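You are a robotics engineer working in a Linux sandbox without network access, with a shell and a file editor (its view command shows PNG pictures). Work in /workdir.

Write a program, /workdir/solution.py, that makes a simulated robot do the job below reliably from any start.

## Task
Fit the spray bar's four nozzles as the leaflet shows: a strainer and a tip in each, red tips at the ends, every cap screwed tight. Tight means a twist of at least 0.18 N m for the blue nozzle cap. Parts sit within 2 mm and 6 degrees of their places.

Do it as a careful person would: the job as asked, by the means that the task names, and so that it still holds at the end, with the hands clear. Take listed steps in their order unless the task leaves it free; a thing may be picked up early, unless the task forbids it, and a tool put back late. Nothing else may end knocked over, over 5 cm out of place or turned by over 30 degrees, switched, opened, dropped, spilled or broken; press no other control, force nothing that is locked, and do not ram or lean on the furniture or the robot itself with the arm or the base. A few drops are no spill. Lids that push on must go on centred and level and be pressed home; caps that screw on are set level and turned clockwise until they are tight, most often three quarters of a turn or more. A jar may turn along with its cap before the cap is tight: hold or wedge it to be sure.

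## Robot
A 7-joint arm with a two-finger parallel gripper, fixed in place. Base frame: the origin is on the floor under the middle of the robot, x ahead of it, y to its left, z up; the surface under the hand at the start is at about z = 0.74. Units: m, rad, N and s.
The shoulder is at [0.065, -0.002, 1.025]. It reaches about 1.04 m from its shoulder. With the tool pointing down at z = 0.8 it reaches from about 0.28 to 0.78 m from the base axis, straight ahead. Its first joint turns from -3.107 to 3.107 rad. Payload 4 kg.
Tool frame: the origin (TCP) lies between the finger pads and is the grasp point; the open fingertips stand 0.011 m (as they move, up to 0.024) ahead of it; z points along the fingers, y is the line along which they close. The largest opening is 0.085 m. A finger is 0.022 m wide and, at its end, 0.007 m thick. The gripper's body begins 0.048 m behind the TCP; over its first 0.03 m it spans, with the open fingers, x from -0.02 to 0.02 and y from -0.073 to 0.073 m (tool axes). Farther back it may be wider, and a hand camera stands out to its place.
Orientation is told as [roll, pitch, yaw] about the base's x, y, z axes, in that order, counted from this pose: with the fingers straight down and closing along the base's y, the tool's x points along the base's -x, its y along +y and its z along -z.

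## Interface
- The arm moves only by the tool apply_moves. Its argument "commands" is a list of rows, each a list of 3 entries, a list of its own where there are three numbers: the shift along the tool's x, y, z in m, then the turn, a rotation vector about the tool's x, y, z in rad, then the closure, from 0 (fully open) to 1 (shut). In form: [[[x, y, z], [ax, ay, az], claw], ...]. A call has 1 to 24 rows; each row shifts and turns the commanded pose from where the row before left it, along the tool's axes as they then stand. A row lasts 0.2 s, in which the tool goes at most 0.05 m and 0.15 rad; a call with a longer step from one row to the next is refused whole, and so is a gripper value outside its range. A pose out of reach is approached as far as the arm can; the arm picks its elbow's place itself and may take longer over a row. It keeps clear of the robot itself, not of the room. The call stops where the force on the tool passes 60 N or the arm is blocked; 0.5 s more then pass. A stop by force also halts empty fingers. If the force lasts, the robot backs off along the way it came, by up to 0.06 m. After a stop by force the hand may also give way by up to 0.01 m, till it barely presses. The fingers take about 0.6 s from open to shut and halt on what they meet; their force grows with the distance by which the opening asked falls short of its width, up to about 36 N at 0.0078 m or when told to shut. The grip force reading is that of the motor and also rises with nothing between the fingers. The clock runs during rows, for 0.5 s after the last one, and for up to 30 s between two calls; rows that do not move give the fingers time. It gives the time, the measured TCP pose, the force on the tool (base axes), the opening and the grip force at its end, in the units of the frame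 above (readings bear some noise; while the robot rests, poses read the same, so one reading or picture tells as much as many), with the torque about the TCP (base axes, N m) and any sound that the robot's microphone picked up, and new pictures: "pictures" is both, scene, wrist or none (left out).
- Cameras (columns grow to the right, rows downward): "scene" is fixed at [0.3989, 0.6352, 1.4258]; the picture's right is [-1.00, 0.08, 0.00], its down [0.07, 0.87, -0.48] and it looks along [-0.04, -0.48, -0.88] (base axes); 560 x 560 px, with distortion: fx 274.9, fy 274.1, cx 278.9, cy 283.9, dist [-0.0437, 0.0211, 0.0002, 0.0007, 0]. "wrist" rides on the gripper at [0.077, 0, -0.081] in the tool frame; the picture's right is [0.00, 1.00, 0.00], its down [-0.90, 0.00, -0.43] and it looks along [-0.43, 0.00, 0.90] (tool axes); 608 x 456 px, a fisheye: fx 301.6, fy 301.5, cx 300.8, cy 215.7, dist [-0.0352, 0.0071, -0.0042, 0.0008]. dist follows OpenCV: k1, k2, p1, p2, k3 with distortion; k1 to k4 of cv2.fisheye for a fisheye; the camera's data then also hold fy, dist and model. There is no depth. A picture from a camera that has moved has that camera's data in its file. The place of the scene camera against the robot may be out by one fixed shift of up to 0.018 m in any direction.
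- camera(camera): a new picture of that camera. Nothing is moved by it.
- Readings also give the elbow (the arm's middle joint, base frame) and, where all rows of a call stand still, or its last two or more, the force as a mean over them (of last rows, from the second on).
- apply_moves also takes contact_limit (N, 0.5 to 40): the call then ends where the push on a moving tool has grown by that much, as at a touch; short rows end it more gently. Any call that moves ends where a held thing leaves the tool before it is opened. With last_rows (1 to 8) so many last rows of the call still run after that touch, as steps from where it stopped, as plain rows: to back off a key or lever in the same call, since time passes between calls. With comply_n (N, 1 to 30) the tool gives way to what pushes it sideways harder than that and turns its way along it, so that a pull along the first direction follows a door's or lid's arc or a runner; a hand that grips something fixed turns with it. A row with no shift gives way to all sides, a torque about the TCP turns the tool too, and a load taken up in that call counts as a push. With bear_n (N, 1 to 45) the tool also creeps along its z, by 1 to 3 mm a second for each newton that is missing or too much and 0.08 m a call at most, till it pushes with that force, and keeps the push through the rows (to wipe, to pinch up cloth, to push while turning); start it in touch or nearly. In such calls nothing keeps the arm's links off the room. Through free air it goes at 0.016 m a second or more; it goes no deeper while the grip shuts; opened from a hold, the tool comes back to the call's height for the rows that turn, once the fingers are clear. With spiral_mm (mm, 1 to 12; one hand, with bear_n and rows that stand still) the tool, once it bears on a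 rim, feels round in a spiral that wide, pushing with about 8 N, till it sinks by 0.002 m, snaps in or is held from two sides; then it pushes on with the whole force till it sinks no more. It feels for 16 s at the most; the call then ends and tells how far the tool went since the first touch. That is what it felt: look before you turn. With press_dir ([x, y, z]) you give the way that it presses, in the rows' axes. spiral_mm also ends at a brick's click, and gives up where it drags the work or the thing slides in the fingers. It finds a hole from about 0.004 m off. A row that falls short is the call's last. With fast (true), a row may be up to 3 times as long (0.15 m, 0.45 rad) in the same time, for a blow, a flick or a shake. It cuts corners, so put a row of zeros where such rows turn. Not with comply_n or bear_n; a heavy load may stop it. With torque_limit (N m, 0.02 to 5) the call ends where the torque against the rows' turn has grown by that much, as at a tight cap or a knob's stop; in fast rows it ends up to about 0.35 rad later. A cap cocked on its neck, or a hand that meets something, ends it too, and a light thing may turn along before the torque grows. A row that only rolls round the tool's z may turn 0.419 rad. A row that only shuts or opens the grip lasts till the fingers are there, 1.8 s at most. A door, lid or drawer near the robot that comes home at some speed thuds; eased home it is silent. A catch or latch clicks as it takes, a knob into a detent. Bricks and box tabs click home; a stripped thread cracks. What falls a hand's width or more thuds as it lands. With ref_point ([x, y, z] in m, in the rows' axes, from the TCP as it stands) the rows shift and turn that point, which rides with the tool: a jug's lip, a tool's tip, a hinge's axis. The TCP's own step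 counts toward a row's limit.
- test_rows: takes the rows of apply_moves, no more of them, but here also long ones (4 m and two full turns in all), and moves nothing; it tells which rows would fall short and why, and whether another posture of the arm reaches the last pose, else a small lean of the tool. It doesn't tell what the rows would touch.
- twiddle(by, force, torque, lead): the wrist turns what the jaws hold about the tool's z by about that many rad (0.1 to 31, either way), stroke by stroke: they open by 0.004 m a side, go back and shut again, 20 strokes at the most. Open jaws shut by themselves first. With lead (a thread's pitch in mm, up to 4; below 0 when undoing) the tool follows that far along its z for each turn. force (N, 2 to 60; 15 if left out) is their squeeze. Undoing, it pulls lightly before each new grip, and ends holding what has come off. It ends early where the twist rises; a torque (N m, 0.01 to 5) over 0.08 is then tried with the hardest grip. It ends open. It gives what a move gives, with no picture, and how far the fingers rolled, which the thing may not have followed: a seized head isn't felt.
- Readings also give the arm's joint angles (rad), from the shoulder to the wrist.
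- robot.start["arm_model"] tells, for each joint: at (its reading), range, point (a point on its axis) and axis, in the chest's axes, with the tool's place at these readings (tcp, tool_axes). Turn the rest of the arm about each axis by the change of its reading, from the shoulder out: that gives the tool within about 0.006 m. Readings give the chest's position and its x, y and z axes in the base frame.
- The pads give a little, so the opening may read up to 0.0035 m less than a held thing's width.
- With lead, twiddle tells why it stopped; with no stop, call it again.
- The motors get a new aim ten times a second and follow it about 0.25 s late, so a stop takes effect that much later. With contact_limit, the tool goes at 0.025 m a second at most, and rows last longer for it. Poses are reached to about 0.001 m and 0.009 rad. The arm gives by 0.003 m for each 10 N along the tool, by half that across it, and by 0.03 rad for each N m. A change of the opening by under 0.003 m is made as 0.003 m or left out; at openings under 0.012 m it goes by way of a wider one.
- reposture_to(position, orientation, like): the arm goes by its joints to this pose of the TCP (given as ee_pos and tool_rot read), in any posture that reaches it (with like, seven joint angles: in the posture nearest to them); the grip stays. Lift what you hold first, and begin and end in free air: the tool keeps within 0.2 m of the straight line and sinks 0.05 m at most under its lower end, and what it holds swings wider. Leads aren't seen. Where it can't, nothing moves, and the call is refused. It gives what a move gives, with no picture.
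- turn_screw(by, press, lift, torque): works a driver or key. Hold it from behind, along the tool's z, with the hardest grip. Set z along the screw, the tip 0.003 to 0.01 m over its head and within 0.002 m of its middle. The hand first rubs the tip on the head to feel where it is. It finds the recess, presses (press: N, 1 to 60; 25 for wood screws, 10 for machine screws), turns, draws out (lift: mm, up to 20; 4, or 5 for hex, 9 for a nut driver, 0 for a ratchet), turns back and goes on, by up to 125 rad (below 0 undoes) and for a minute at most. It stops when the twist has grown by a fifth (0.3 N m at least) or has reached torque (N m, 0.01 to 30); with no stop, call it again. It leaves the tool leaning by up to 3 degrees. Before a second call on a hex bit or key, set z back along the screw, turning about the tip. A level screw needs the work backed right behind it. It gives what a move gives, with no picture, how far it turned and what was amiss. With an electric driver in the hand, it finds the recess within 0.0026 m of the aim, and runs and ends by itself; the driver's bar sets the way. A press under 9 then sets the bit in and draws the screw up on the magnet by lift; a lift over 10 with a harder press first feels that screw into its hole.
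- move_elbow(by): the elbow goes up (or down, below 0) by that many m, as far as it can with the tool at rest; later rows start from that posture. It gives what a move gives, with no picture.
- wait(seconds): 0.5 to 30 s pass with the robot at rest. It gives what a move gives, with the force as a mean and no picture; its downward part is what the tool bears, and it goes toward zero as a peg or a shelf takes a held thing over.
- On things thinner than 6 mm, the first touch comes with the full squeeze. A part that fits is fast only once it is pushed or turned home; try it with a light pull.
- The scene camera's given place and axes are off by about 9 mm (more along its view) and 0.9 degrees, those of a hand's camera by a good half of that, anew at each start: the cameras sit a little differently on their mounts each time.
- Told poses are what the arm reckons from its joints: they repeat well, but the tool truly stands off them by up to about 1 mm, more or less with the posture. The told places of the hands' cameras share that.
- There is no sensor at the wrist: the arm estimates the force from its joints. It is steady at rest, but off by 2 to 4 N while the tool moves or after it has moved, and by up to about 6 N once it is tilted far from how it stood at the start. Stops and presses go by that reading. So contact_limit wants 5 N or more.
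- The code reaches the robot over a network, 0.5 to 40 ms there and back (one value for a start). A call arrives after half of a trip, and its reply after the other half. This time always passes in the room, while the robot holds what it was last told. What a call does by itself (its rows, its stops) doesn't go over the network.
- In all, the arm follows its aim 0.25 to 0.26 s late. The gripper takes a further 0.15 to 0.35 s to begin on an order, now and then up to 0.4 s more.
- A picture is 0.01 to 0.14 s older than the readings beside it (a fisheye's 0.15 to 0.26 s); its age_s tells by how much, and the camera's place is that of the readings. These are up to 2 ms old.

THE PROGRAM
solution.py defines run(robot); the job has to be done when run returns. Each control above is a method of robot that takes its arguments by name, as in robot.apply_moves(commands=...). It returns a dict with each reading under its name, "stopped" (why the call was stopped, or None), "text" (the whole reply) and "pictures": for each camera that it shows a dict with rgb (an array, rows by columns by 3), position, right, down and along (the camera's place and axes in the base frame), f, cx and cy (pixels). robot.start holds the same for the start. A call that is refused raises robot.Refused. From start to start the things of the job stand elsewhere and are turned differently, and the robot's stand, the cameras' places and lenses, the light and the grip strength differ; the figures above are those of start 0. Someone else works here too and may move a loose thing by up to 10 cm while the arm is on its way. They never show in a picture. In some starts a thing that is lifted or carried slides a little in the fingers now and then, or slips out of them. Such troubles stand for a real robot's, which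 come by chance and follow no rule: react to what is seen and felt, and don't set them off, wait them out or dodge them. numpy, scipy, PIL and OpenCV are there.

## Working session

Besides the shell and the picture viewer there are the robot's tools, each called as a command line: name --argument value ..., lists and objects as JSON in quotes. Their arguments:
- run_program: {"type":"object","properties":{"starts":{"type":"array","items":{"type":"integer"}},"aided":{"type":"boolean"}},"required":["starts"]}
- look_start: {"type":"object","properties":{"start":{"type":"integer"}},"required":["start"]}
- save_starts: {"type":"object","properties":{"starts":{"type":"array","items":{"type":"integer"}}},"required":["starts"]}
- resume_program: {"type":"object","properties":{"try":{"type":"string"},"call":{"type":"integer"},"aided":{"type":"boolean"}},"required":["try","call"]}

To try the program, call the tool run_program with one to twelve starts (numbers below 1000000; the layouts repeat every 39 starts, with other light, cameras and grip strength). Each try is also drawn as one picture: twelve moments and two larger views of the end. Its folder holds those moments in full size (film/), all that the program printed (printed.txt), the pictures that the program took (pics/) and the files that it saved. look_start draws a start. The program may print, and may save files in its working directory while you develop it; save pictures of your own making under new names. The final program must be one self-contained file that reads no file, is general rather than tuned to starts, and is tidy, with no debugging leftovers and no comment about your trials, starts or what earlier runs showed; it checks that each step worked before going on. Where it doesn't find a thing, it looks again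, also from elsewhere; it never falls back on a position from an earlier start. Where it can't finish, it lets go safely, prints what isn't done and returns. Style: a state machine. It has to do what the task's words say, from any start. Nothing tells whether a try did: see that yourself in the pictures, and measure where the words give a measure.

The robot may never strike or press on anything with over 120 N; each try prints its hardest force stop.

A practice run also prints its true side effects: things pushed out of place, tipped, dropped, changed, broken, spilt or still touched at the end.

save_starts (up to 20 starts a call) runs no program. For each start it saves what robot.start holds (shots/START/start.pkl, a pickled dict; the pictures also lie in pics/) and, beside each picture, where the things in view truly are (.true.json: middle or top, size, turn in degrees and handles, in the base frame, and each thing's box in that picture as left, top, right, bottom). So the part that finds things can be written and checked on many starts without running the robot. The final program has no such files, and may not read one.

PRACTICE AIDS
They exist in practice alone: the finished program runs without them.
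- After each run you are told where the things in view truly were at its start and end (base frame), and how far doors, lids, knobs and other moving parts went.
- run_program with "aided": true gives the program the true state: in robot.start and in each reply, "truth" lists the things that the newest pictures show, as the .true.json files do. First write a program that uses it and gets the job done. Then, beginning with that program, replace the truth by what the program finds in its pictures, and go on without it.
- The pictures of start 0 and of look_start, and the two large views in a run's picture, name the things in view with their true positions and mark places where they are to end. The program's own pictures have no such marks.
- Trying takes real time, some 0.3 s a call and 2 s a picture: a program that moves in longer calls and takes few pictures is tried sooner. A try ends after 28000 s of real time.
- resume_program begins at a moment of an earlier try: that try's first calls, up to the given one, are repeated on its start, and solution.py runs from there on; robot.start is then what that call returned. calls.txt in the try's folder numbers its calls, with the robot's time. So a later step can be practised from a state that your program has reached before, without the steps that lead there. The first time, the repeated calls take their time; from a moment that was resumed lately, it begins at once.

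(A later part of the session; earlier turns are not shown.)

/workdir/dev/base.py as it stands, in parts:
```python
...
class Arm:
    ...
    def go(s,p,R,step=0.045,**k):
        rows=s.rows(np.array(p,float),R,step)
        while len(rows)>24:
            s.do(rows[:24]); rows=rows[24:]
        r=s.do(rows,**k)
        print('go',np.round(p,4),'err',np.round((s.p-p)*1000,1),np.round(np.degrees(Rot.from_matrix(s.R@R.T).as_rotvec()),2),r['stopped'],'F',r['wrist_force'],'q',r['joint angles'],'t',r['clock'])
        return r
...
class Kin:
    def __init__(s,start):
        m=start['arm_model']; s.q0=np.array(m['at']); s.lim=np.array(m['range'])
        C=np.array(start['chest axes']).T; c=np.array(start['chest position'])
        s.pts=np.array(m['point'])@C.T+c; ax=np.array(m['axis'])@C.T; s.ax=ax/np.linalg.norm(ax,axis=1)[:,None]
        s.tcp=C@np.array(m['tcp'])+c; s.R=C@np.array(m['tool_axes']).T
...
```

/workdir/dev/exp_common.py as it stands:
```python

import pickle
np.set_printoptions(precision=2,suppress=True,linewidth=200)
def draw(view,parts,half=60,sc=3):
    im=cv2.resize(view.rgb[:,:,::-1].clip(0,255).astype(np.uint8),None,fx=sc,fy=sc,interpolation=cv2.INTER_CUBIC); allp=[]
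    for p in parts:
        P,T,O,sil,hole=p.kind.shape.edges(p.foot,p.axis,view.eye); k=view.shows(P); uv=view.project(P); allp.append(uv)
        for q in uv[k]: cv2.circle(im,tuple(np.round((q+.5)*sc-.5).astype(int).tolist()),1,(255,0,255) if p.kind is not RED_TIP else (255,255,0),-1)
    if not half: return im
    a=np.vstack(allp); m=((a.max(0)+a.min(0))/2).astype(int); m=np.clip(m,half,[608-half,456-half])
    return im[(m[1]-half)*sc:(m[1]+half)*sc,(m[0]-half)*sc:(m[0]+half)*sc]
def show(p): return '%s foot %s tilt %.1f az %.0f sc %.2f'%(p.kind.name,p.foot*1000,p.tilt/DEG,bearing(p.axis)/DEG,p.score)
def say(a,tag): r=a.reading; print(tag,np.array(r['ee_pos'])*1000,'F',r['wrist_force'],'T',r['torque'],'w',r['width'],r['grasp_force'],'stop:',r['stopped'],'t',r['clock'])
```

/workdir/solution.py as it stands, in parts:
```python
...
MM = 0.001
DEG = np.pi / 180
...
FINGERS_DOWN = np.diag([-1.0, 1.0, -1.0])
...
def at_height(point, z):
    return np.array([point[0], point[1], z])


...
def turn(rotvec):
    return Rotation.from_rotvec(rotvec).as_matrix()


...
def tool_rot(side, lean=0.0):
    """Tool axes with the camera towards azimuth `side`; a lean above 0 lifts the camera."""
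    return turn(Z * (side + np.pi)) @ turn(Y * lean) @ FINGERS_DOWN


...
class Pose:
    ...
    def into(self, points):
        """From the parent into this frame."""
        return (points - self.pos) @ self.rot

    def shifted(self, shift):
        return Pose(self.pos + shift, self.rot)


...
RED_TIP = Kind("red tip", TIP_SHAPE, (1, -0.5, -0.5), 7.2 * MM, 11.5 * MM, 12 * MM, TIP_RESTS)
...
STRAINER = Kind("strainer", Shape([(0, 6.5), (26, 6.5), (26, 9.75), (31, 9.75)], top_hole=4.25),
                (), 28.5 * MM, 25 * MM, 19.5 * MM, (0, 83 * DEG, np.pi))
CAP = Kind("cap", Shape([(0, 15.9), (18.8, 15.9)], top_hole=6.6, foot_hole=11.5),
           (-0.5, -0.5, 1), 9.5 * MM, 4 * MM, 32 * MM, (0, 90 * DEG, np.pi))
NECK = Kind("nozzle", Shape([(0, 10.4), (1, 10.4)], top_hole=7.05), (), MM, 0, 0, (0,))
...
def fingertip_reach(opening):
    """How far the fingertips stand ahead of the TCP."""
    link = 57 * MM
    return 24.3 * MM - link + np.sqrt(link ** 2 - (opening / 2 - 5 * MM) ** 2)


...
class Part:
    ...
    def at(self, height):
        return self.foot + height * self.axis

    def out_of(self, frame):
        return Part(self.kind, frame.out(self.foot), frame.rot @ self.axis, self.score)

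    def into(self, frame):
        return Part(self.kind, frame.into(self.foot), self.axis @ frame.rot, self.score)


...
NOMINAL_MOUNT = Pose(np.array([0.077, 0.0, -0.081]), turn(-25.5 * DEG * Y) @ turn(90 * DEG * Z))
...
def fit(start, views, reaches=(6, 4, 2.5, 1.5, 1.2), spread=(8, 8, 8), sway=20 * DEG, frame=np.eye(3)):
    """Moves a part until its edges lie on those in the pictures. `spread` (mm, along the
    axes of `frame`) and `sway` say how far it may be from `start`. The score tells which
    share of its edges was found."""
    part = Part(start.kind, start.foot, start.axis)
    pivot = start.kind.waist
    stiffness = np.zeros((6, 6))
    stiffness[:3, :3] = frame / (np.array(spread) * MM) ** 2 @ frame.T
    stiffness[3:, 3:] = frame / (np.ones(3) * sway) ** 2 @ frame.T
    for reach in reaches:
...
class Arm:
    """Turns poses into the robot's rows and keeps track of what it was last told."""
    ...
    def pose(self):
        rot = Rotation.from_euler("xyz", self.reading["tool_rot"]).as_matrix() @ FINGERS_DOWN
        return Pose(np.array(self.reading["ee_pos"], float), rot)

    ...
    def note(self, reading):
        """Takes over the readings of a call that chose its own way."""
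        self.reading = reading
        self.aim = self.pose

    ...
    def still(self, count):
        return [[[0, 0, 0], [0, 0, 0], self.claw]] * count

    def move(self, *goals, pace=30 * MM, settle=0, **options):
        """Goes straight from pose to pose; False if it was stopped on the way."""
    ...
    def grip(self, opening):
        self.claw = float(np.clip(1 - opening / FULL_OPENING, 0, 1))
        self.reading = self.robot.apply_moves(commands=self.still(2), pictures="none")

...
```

```bash
cd /workdir; cut -c1-600 runs/008_start5/printed.txt | grep -v -E "^(chest|elbow|joint)" | head -60
```

```text
{'stopped': None, 'text': 'would fall short: row 2, 3 (row 2: joint 4 at its end (1 is at the shoulder); short by 0.319 m and 0.0 rad; another posture of the arm reaches the last pose)', 'would fall short': 'row 2, 3 (row 2: joint 4 at its end (1 is at the shoulder); short by 0.319 m and 0.0 rad; another posture of the arm reaches the last pose)', 'truth': [{'name': 'grey spray bar', 'centre': [0.498, 0.389, 0.786], 'size': [0.379, 0.08, 0.08], 'yaw': -45.0, 'tilt': 0, 'foot_top_z': [0.746, 0.826]}, {'name': 'nozzle strainer', 'centre': [0.23, 0.547, 0.761], 'size': [0.02, 0.02, 0.031], 'yaw':
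strainer foot [316.34 507.21 745.54] tilt 3.6 az 141 sc 0.83
down [314.9 508.6 795.4] F [0.3, 0.3, 1.1] T [0.02, 0.1, -0.12] w 0.0415 0.1 stop: None t 17.7
grip [314.9 508.7 795.6] F [0.4, 0.4, 1.5] T [0.02, 0.08, -0.12] w 0.019 23.7 stop: None t 19.2
pred strainer foot [-2.2   0.24 50.05] tilt 176.1 az -9 sc 0.83 
seen strainer foot [-3.86 -0.29 52.85] tilt 177.5 az 16 sc 0.73
free strainer foot [-4.16 -0.32 53.84] tilt 178.3 az 25 sc 0.74
held strainer foot [-2.27 -0.27 50.12] tilt 177.1 az 8 sc 0.67
target nozzle foot [463.81 422.28 825.  ] tilt 0.0 az -127 sc 0.81
err [-0.39 -0.11  3.39]
ins -0.9 [465.3 423.4 875.2] F [0.4, 0.2, 1.3] T [-0.02, 0.09, -0.08] w 0.019 23.2 stop: stopped in row 5: the force on the tool changed by as much as was asked; the commanded pose now lies on the row's line, as far along as the tool got t 28.6
clock: 28.6
ee_pos: [0.4653, 0.4234, 0.8752]
tool_rot: [-0.005, -0.003, -2.36]
wrist_force: [0.4, 0.2, 1.3]
torque: [-0.02, 0.09, -0.08]
width: 0.019
grasp_force: 23.2
stopped in row 5: the force on the tool changed by as much as was asked; the commanded pose now lies on the row's line, as far along as the tool got
placed strainer foot [463.64 422.35 798.4 ] tilt 1.1 az -43 sc 0.68
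red tip foot [263.51 367.93 746.74] tilt 1.4 az 42 sc 0.94
down [263.7 368.5 782.6] F [-0.1, 0.7, 2.3] T [-0.07, -0.07, -0.14] w 0.0343 0.1 stop: None t 40.5
grip [263.7 368.6 782.6] F [-0.2, 0.7, 2.2] T [-0.03, -0.05, -0.15] w 0.0116 22.3 stop: None t 42.0
pred red tip foot [-0.53  0.16 35.86] tilt 178.7 az 16 sc 0.94 
seen red tip foot [-0.46 -0.27 36.7 ] tilt 178.3 az 82 sc 0.94
free red tip foot [-1.1  -0.81 37.44] tilt 176.0 az 75 sc 0.57
held red tip foot [-0.44 -0.1  35.87] tilt 177.2 az 26 sc 0.57
target strainer foot [463.79 422.09 798.39] tilt 1.1 az -43 sc 0.64
err [0.2  1.19 7.93]
ins 4.6 [464.3 423.9 866.5] F [1.1, 0.5, 2.3] T [0.02, 0.06, -0.12] w 0.0116 22.8 stop: None t 50.3
ins 4.6 [464.3 423.9 866.5] F [0.2, -0.4, 5.6] T [-0.01, 0.09, -0.12] w 0.0116 23.3 stop: None t 51.2
ins 4.6 [464.4 424.  866.5] F [0.0, -0.6, 7.0] T [-0.04, 0.1, -0.11] w 0.0116 22.8 stop: None t 52.1
ins 4.6 [464.4 424.  866.5] F [0.3, -0.6, 9.2] T [-0.03, 0.11, -0.13] w 0.0116 22.7 stop: None t 53.0
placed red tip foot [463.55 421.93 824.4 ] tilt 1.9 az 48 sc 0.97
cap foot [661.41 122.74 745.43] tilt 2.1 az 30 sc 0.85
down [661.8 123.4 773.1] F [0.6, 1.1, 0.5] T [-0.21, 0.11, -0.14] w 0.0537 0.1 stop: None t 67.2
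grip [661.9 123.4 773.2] F [0.7, 1.0, 0.7] T [-0.2, 0.12, -0.13] w 0.0316 22.8 stop: None t 68.5
pred cap foot [-0.87  0.18 27.76] tilt 177.8 az 11 sc 0.85 
seen cap foot [-1.76  0.01 29.03] tilt 179.0 az 171 sc 0.83
free cap foot [-1.97  0.04 29.28] tilt 179.7 az 166 sc 0.84
held cap foot [-1.28 -0.07 27.96] tilt 179.4 az 44 sc 0.79
target red tip foot [463.54 422.06 824.4 ] tilt 1.9 az 48 sc 0.83
err [ 0.2   0.99 15.14]
ins 12.4 [464.7 424.  866.4] F [0.4, 0.5, -1.1] T [-0.07, 0.07, -0.01] w 0.0316 22.9 stop: None t 77.6
ins 9.1 [464.9 424.1 863.1] F [0.5, 1.0, -0.3] T [-0.1, 0.2, -0.05] w 0.0316 22.7 stop: None t 78.7
ins 5.3 [464.9 424.6 859.3] F [0.4, 0.6, -0.7] T [-0.13, 0.14, -0.12] w 0.0316 22.6 stop: None t 79.8
ins 5.2 [465.4 424.7 859.2] F [-0.9, 0.8, 2.6] T [-0.14, 0.17, -0.09] w 0.0316 22.8 stop: None t 80.9
ins 5.2 [465.4 424.7 859.2] F [-0.2, 0.2, 6.5] T [-0.19, 0.2, -0.07] w 0.0316 22.8 stop: None t 82.0
ins 3.4 [466.3 425.2 857.4] F [1.2, 0.6, 8.0] T [-0.14, 0.2, -0.14] w 0.0316 22.9 stop: None t 83.1
ins 2.1 [466.4 426.  856.1] F [1.4, 1.1, 9.9] T [-0.13, 0.12, -0.12] w 0.0316 22.7 stop: None t 84.2
ins 1.6 [467.4 425.8 855.6] F [0.1, -0.3, 14.5] T [-0.08, 0.12, -0.14] w 0.0316 22.5 stop: None t 85.3
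ins 1.0 [467.6 425.6 855. ] F [0.2, -0.7, 17.5] T [-0.14, 0.1, -0.17] w 0.0316 22.7 stop: None t 86.5
clock: 122.7
ee_pos: [0.465, 0.423, 0.8517]
tool_rot: [0.004, -0.019, 1.208]
wrist_force: [0.2, -0.4, 0.7]
mean force: [0.16, -0.55, 0.85]
torque: [0.05, 0.05, -0.1]
width: 0.0479
grasp_force: 0.1
```

View /workdir/runs/008_start5/sheet.png

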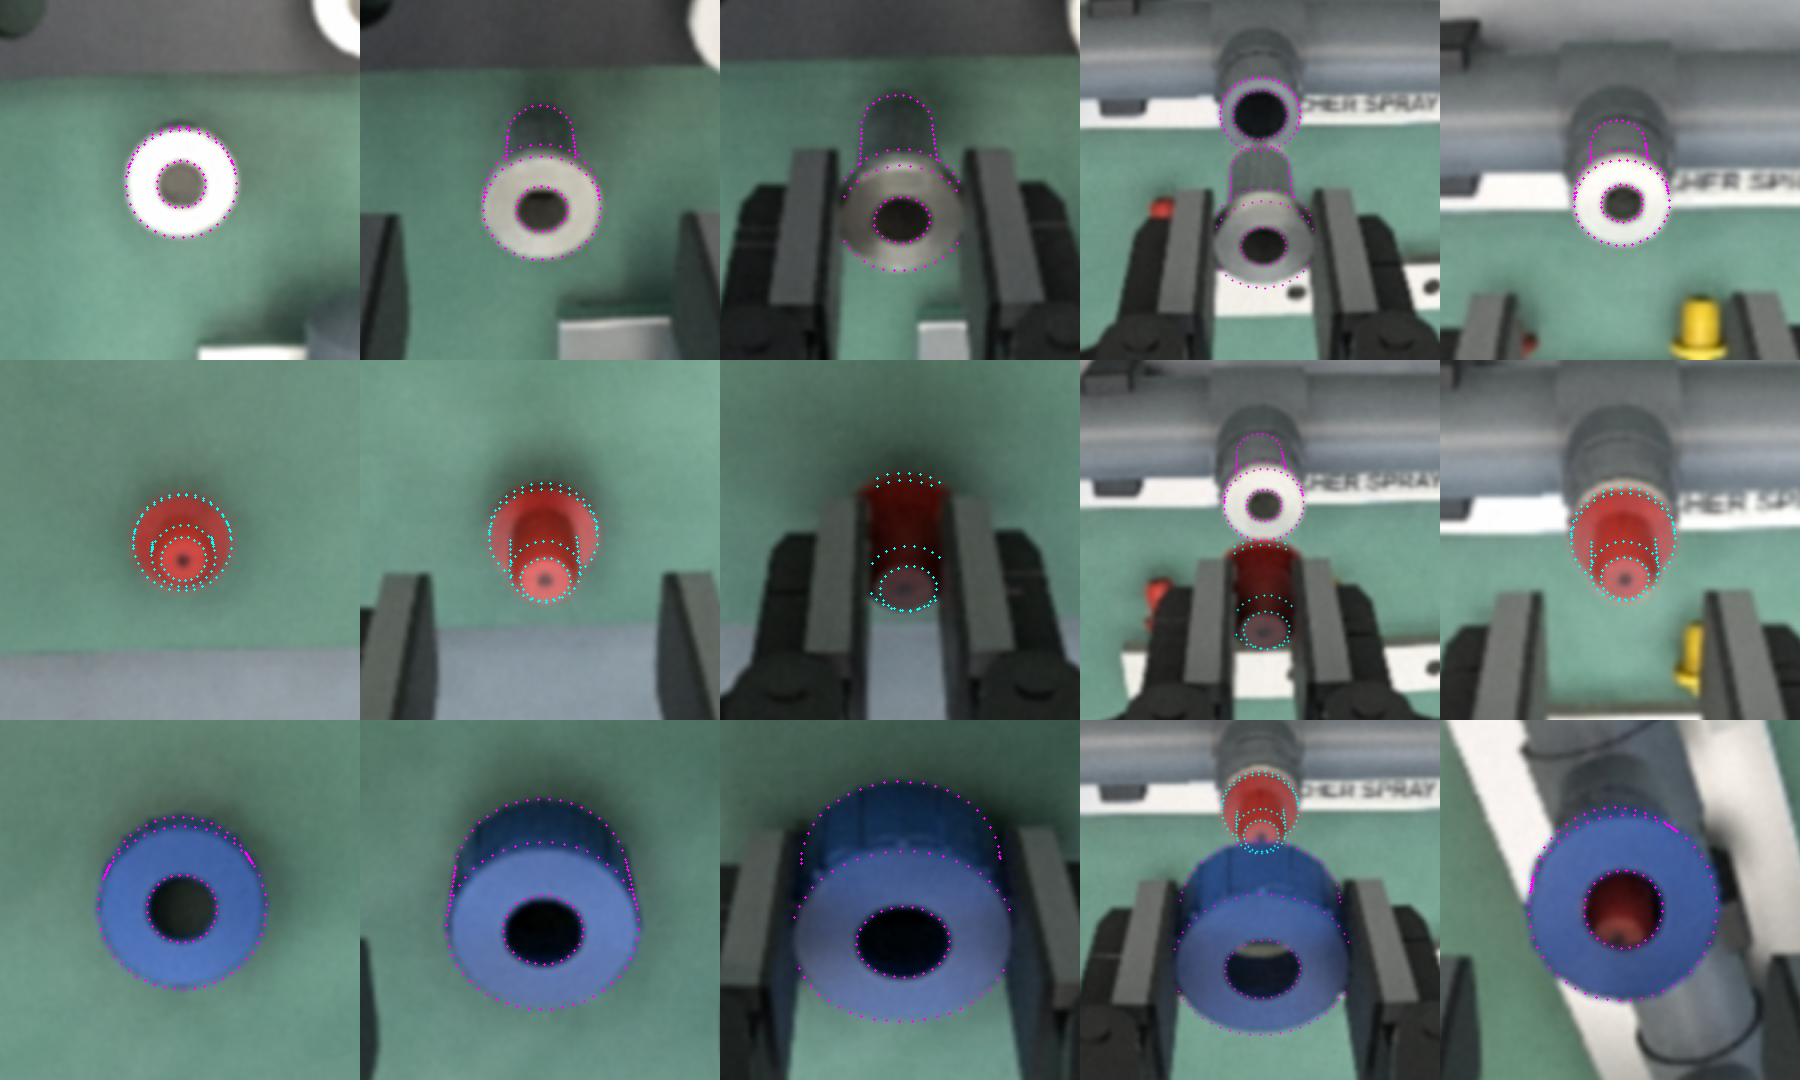

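```bash
cd /workdir; cat > dev/exp2.py <<'E'
def run(robot):
    a=Arm(robot)
    x=np.array([2.567,-2.137,-9.457,-12.056,-0.508,7.092])/1000
    a.mount=Pose(np.array([.07664,0,-.08138])+x[:3],NOMINAL_MOUNT.rot@turn(x[3:]))
    side=45*DEG; R=tool_rot(side)
    a.note(robot.reposture_to(position=[.46,.35,.95],orientation=Rotation.from_matrix(R@FINGERS_DOWN).as_euler('xyz').tolist(),like=[.7,.5,0,1.3,0,1.3,0]))
    a.aim=Pose(np.array([.46,.35,.95]),R)
    noz=Part(NECK,np.array([.4641,.4223,.8253]),Z); ims=[]
    target=noz; n=[0]
    def look(tag):
        v=a.look(); n[0]+=1; pickle.dump((a.reading['pictures']['wrist'],a.pose.pos,a.pose.rot,a.opening),open('v%02d_%s.pkl'%(n[0],tag),'wb')); return v
    for kind,xy,seat in((STRAINER,(.315,.508),-26),(RED_TIP,(.264,.368),-1),(CAP,(.662,.122),-8)):
        p=Part(kind,np.array([*xy,.746]),Z); Rp=tool_rot(side+(np.pi/2 if kind is STRAINER else 0))
        w=kind.grip_width; reach=fingertip_reach(w)
        a.move(Pose(at_height(a.aim.pos,.9),a.aim.rot),Pose(at_height(p.foot,.9),Rp)); a.grip(w+.022)
        a.move(Pose(at_height(p.foot,.84)-0.04*Rp[:,0],Rp)); v1=look('a')
        a.move(Pose(p.top+(reach+.012)*Z,Rp)); v2=look('b')
        p=fit(p,[v1,v2],sway=.002); print(show(p))
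        a.move(Pose(p.at(kind.grip_height)+reach*Z,Rp),pace=.006,settle=2,contact_limit=8); say(a,'down')
        a.grip(0); say(a,'grip'); v=look('grip'); h=p.into(a.pose); q=fit(p,[v],spread=(3,1,.1),sway=.002,frame=a.pose.rot); print('pred',show(h),'\nseen',show(q.into(a.pose))); ims.append(draw(v,[q]))
        h=q.into(a.pose); h0=h
        a.move(Pose(at_height(a.aim.pos,.92),Rp),Pose(at_height(noz.foot,.92),R))
        over=lambda dz,d=(0,0): Pose(noz.top+dz*Z-R@h.foot+R@[d[0]*MM,d[1]*MM,0],R)
        hov=.030+(.005 if kind is RED_TIP else .028 if kind is CAP else 0)
        def inhand(v):
            q=fit(h0.out_of(a.pose),[v],spread=(3,1,.1),sway=.002,frame=a.pose.rot); print('held',show(q.into(a.pose)))
            f=fit(h0.out_of(a.pose),[v],spread=(3,1,3),sway=.2,frame=a.pose.rot); print('   free',show(f.into(a.pose))); return q,f
        a.move(over(hov)); v=look('hover'); q,_=inhand(v); h=q.into(a.pose)
        t=fit(target,[v],spread=(3,3,.1),sway=.002); print('target',show(t)); ims.append(cv2.resize(draw(v,[q,t],75,3),(360,360),interpolation=cv2.INTER_AREA))
        noz.foot[:2]=t.foot[:2]
        z0={STRAINER:0,RED_TIP:.005,CAP:.0055}[kind]
        for d in [(0,0),(.6,.6),(-.6,-.6),(1,0),(-1,0),(0,1),(0,-1),(1,1),(-1,1),(0,2),(0,-2),(2,0),(-2,0)]:
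            a.move(over(z0+.003,d),settle=2); e=(h.out_of(a.pose).foot-noz.top)@R*1000; f0=np.array(a.reading['wrist_force'])
            a.move(over(z0-.003,d),pace=.002,settle=2); e2=(h.out_of(a.pose).foot-noz.top)@R*1000
            print(d,'before',e[:2],'after',e2[:2],'lag %.1f'%(-e2[2]-z0*1000+3),'dF',(a.reading['wrist_force']-f0)@R)
            a.move(over(z0+.003,d))
        a.move(over(hov)); v=look('tapped'); _,f=inhand(v); ims.append(draw(v,[f]))
        a.move(over(z0+.002,(1.2,1.2)),settle=2)
        r=robot.apply_moves(commands=a.still(3),bear_n=8,spiral_mm=3,pictures='none'); a.note(r); print([l for l in r['text'].split('\n') if l.split(':')[0] not in('elbow','chest position','chest axes','joint angles')],(h.out_of(a.pose).foot-noz.top)@R*1000)
        v=look('spiral'); _,f=inhand(v); ims.append(draw(v,[f]))
        if kind is CAP:
            r=robot.twiddle(by=12,force=30,torque=0.25,lead=1.5); a.note(r);  print([l for l in r['text'].split('\n') if l.split(':')[0] not in('elbow','chest position','chest axes')])
        a.grip(w+.012); a.move(a.aim.shifted(.03*Z)); v=look('placed')
        q=fit(Part(kind,noz.top+seat*MM*Z,Z),[v],spread=(.3,.3,8),sway=.002); print('placed',show(q)); ims.append(draw(v,[q])); target=q
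    cv2.imwrite('sheet.png',np.vstack([np.hstack(ims[i:i+5]) for i in(0,5,10)]))
E
cat src/10* src/20* src/30* src/50* dev/exp_common.py dev/exp2.py > solution.py
```

```text
(no output)
```

run_program --starts '[5]' --aided true

```text
start 5: the program ran to its end; ended at 308 s after 179 calls; force stops 0; side effects: none; picture: runs/009_start5/film.png
truly, at the start (base frame, m): grey spray bar middle [0.498, 0.389, 0.786], turned -45.0 degrees; nozzle strainer middle [0.23, 0.547, 0.761], turned -45.0 degrees; red spray tip middle [0.264, 0.368, 0.757], turned 178.0 degrees; nozzle strainer middle [0.233, 0.646, 0.748], turned -163.0 degrees; yellow spray tip middle [0.424, 0.344, 0.754], turned -177.0 degrees; nozzle strainer middle [0.315, 0.508, 0.761], turned -54.0 degrees; yellow spray tip middle [0.411, 0.204, 0.757], turned -170.0 degrees; nozzle strainer middle [0.315, 0.555, 0.761], turned -45.0 degrees; red spray tip middle [0.379, 0.388, 0.754], turned 153.0 degrees; blue nozzle cap middle [0.625, 0.191, 0.755], turned 130.0 degrees; blue nozzle cap middle [0.662, 0.122, 0.755], turned -45.0 degrees; blue nozzle cap middle [0.702, 0.254, 0.755], turned -38.0 degrees; blue nozzle cap middle [0.742, 0.2, 0.755], turned -92.0 degrees; spray bar kit board middle [0.458, 0.351, 0.749], turned -45.0 degrees
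truly, at the end (base frame, m): grey spray bar middle [0.498, 0.39, 0.786], turned -45.0 degrees; nozzle strainer middle [0.23, 0.547, 0.761], turned -45.0 degrees; red spray tip middle [0.335, 0.324, 0.754], turned -99.0 degrees; nozzle strainer middle [0.233, 0.646, 0.748], turned -163.0 degrees; yellow spray tip middle [0.424, 0.344, 0.754], turned -177.0 degrees; nozzle strainer middle [0.465, 0.422, 0.814], turned -133.0 degrees; yellow spray tip middle [0.411, 0.205, 0.757], turned -170.0 degrees; nozzle strainer middle [0.315, 0.555, 0.761], turned -45.0 degrees; red spray tip middle [0.379, 0.388, 0.754], turned 153.0 degrees; blue nozzle cap middle [0.625, 0.192, 0.755], turned 130.0 degrees; blue nozzle cap middle [0.465, 0.422, 0.828], turned -2.0 degrees; blue nozzle cap middle [0.702, 0.254, 0.755], turned -38.0 degrees; blue nozzle cap middle [0.742, 0.2, 0.755], turned -92.0 degrees; spray bar kit board middle [0.458, 0.351, 0.749], turned -45.0 degrees; spray bar leaflet middle [0.622, 0.643, 0.873], turned -38.0 degrees
4] w 0.0316 22.7 stop: None t 185.5
pred cap foot [ 8.34 -0.83 23.97] tilt 179.8 az 51 sc 0.85 
seen cap foot [ 8.06 -0.05 23.99] tilt 179.8 az 51 sc 0.83
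held cap foot [ 8.05  0.02 24.  ] tilt 179.8 az 50 sc 0.68
   free cap foot [ 7.61  0.04 25.39] tilt 177.1 az 180 sc 0.81
target red tip foot [465.37 423.26 820.86] tilt 0.0 az 67 sc 0.13
(0, 0) before [-0.84  2.37] after [-0.13  2.26] lag 0.6 dF [-2.83  0.42 -9.  ]
(0.6, 0.6) before [0.01 3.22] after [0.41 3.1 ] lag 0.8 dF [-2.9   0.21 -9.2 ]
(-0.6, -0.6) before [-1.05  2.02] after [-0.01  1.91] lag 0.9 dF [-0.92 -0.07 -8.4 ]
(1, 0) before [0.72 1.81] after [1.12 1.83] lag 0.7 dF [-2.97  0.28 -9.1 ]
(-1, 0) before [-0.84  2.09] after [-0.5   1.97] lag 0.8 dF [-1.34  0.21 -8.1 ]
(0, 1) before [-0.41  3.2 ] after [0.2  3.11] lag 0.7 dF [-1.13 -0.   -8.4 ]
(0, -1) before [-0.69  0.93] after [-0.43  1.01] lag -3.5 dF [ 0.07  0.35 -3.3 ]
(1, 1) before [0.15 3.34] after [0.93 3.32] lag 0.6 dF [-2.83  0.28 -9.1 ]
(-1, 1) before [-1.4  3.2] after [-0.86  3.18] lag 0.6 dF [-1.34  0.35 -8.5 ]
(0, 2) before [-0.2   4.14] after [0.23 4.02] lag 0.6 dF [-3.11  0.14 -8.9 ]
(0, -2) before [-0.41  0.09] after [-0.13  0.09] lag -3.4 dF [-1.77  0.49 -3.7 ]
(2, 0) before [2.13 2.35] after [2.47 2.26] lag 0.7 dF [-0.99  0.14 -8.6 ]
(-2, 0) before [-2.18  2.3 ] after [-1.59  2.12] lag 0.6 dF [-1.56 -0.   -8.6 ]
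held cap foot [ 7.94  0.04 24.  ] tilt 179.8 az 51 sc 0.72
   free cap foot [ 7.59  0.16 25.25] tilt 176.8 az -175 sc 0.81
['clock: 253.1', 'ee_pos: [0.4579, 0.4165, 0.8444]', 'tool_rot: [0.012, 0.002, -2.379]', 'wrist_force: [0.8, -0.2, 0.5]', 'mean force: [-0.96, -0.78, 7.49]', 'torque: [0.08, 0.18, -0.12]', 'width: 0.0313', 'grasp_force: 22.5', "joints allow a turn about the tool's z of: [3.665, -3.665]", 'the tool went since the first touch: [-0.0046, 0.0004, -0.0086]', 'stopped in row 3: it sank and bears again, or is held from two sides; the commanded pose is now the measured one'] [-1.97 -0.01  5.88]
held cap foot [ 7.28  0.12 23.97] tilt 179.8 az 55 sc 0.88
   free cap foot [ 7.87  0.09 23.35] tilt 179.3 az 150 sc 0.90
['clock: 304.6', 'ee_pos: [0.4645, 0.4227, 0.8415]', 'tool_rot: [-0.004, 0.005, 1.319]', 'wrist_force: [0.8, -0.1, -0.2]', 'mean force: [0.84, -0.07, -0.17]', 'torque: [0.0, 0.19, -0.12]', 'width: 0.0473', 'grasp_force: 0.1', 'joint angles: [1.063, 0.873, 0.508, 1.265, -0.421, 1.112, -2.344]', 'fingers rolled: 12.008', 'strokes: 5']
placed cap foot [464.83 423.31 816.93] tilt 0.0 az 110 sc 0.85
```

```bash
cd /workdir; cut -c1-600 runs/009_start5/printed.txt | head -54 | tr -s ' '
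```

```text
strainer foot [314.98 508.23 745.14] tilt 0.0 az 163 sc 0.75
down [315.1 507.9 794.6] F [0.1, 0.1, 0.6] T [0.11, 0.03, -0.17] w 0.0411 0.1 stop: None t 17.7
grip [315.1 508. 794.9] F [0.0, 0.2, 1.2] T [0.06, 0.01, -0.17] w 0.019 22.9 stop: None t 19.2
pred strainer foot [ 0.42 0.24 49.76] tilt 179.8 az -128 sc 0.75 
seen strainer foot [-0.33 0.26 49.76] tilt 179.8 az -121 sc 0.63
held strainer foot [-0.52 0.13 49.77] tilt 179.8 az -121 sc 0.67
 free strainer foot [-3.3 0.33 52.43] tilt 178.4 az -25 sc 0.75
target nozzle foot [464.07 422.46 825.3 ] tilt 0.0 az -147 sc 0.74
(0, 0) before [-0.5 0.1] after [-0.4 0.24] lag 0.4 dF [-0.28 -0.57 -0.6 ]
(0.6, 0.6) before [0.42 0.17] after [ 0.49 -0.04] lag 1.4 dF [-1.06 0.64 -2.6 ]
(-0.6, -0.6) before [-0.68 -0.89] after [-0.36 -0.75] lag 0.8 dF [-0.49 -0.49 0.9 ]
(1, 0) before [0.91 0.24] after [0.91 0.1 ] lag 0.5 dF [ 0.85 -0.42 -0.8 ]
(-1, 0) before [-1.07 -0.19] after [-1.39 -0.04] lag 0.6 dF [-1.06 0.07 0.7 ]
(0, 1) before [-1. 1.02] after [0.06 0.8 ] lag 0.7 dF [ 0.14 -1.41 -0.3 ]
(0, -1) before [-0.22 -0.89] after [-0.29 -0.82] lag 0.4 dF [ 0.57 -0.14 -0.7 ]
(1, 1) before [0.35 0.95] after [0.42 0.73] lag 0.5 dF [-0.64 -0.07 -0.6 ]
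(-1, 1) before [-1.32 0.88] after [-1.07 0.8 ] lag 0.2 dF [-1.06 0.07 -1.5 ]
(0, 2) before [-0.5 1.94] after [-0.5 1.79] lag 0.2 dF [ 0.49 -0.49 -0.3 ]
(0, -2) before [-0.5 -1.88] after [-0.36 -2.17] lag 0.5 dF [-0.14 0.57 -0.5 ]
(2, 0) before [2.26 0.03] after [ 1.62 -0.19] lag 0.7 dF [ 0.21 -0.21 -1.3 ]
(-2, 0) before [-2.34 -0.19] after [-2.34 -0.19] lag 0.0 dF [-1.06 -0.92 0.1 ]
held strainer foot [-2.06 0.14 49.77] tilt 179.8 az -121 sc 0.72
 free strainer foot [-2.7 0.15 49.46] tilt 178.2 az -2 sc 0.74
['clock: 82.4', 'ee_pos: [0.4632, 0.4223, 0.85]', 'tool_rot: [0.007, -0.002, -2.353]', 'wrist_force: [1.6, -0.2, 2.5]', 'mean force: [-0.2, -0.25, 6.62]', 'torque: [0.1, 0.15, 0.0]', 'width: 0.0187', 'grasp_force: 22.7', "joints allow a turn about the tool's z of: [3.665, -3.665]", 'the tool went since the first touch: [-0.0032, -0.0009, -0.0227]', 'stopped in row 3: it sank and bears again, or is held from two sides; the commanded pose is now the measured one'] [-1.35 -0.02 26.07]
held strainer foot [-2.49 0.24 49.76] tilt 179.8 az -120 sc 0.48
 free strainer foot [ 1.83 0.96 46.83] tilt 174.9 az -160 sc 0.53
placed strainer foot [463.85 422.44 798.62] tilt 0.0 az 16 sc 0.63
red tip foot [263.61 367.85 745.81] tilt 0.0 az -142 sc 0.47
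down [263.6 368. 780.8] F [-0.4, 0.8, -0.7] T [-0.12, 0.0, -0.18] w 0.0354 0.0 stop: None t 95.8
grip [263.6 367.9 780.8] F [-0.4, 0.6, -0.6] T [-0.1, 0.0, -0.18] w 0.0 18.4 stop: None t 97.1
pred red tip foot [-0.13 0.04 34.99] tilt 179.8 az -0 sc 0.47 
seen red tip foot [-0.13 0.04 34.99] tilt 179.8 az -0 sc 0.00
held red tip foot [-0.13 0.04 34.99] tilt 179.8 az -0 sc 0.00
 free red tip foot [-0.13 0.04 34.99] tilt 179.8 az -0 sc 0.00
target strainer foot [463.8 422.57 798.61] tilt 0.0 az -1 sc 0.61
(0, 0) before [0.42 0.45] after [0.5 0.38] lag -0.1 dF [ 0.07 -0.78 0.1 ]
(0.6, 0.6) before [0.35 0.23] after [1.13 0.02] lag -0.1 dF [0.49 0.07 0. ]
(-0.6, -0.6) before [-0.64 -0.9 ] after [ 0.07 -1.04] lag 0.0 dF [0.21 0.35 0.1 ]
(1, 0) before [0.78 0.23] after [1.49 0.23] lag 0.1 dF [-0.14 0.28 0.3 ]
(-1, 0) before [-1.06 0.09] after [-0.71 -0.12] lag -0.6 dF [-0.07 -0.49 -0.5 ]
(0, 1) before [0.07 1.22] after [0.25 1.15] lag -0.3 dF [ 1.13 -0.99 0.7 ]
(0, -1) before [ 0. -0.83] after [ 0.21 -1.04] lag -0.5 dF [-0.14 -0. -1.5 ]
(1, 1) before [0.92 1.08] after [1.34 0.94] lag 0.0 dF [ 0.28 -0.71 -1.3 ]
(-1, 1) before [-0.85 0.73] after [-0.92 0.94] lag -0.2 dF [-1.2 -0.78 0.1 ]
(0, 2) before [0.14 1.86] after [0.78 1.79] lag 0.1 dF [-0.07 0.49 0.3 ]
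(0, -2) before [ 0.35 -2.45] after [ 0.57 -2.38] lag -0.4 dF [-0.07 -0.49 -1.1 ]
(2, 0) before [2.26 0.02] after [2.48 0.09] lag -0.2 dF [0.42 0.14 0.4 ]
(-2, 0) before [-2.12 -0.12] after [-1.41 -0.12] lag -0.2 dF [-0.21 -1.06 -1. ]
held red tip foot [-0.13 0.04 34.99] tilt 179.8 az -0 sc 0.00
 free red tip foot [-0.13 0.04 34.99] tilt 179.8 az -0 sc 0.00
['clock: 169.2', 'ee_pos: [0.4666, 0.4227, 0.8537]', 'tool_rot: [-0.005, 0.005, -2.335]', 'wrist_force: [-2.5, 1.1, 7.9]', 'mean force: [-0.29, -0.28, 8.25]', 'torque: [0.13, 0.08, -0.14]', 'width: 0.0', 'grasp_force: 13.5', "joints allow a turn about the tool's z of: [3.665, -3.665]", 'the tool went since the first touch: [0.0011, 0.0003, 0.0]'] [2.12 1.75 7.59]
held red tip foot [ 0.11 -0.12 34.99] tilt 179.8 az -0 sc 0.01
 free red tip foot [ 0.28 -0.22 35.11] tilt 179.7 az 70 sc 0.02
placed red tip foot [463.88 422.5 820.86] tilt 0.0 az 138 sc 0.05
```

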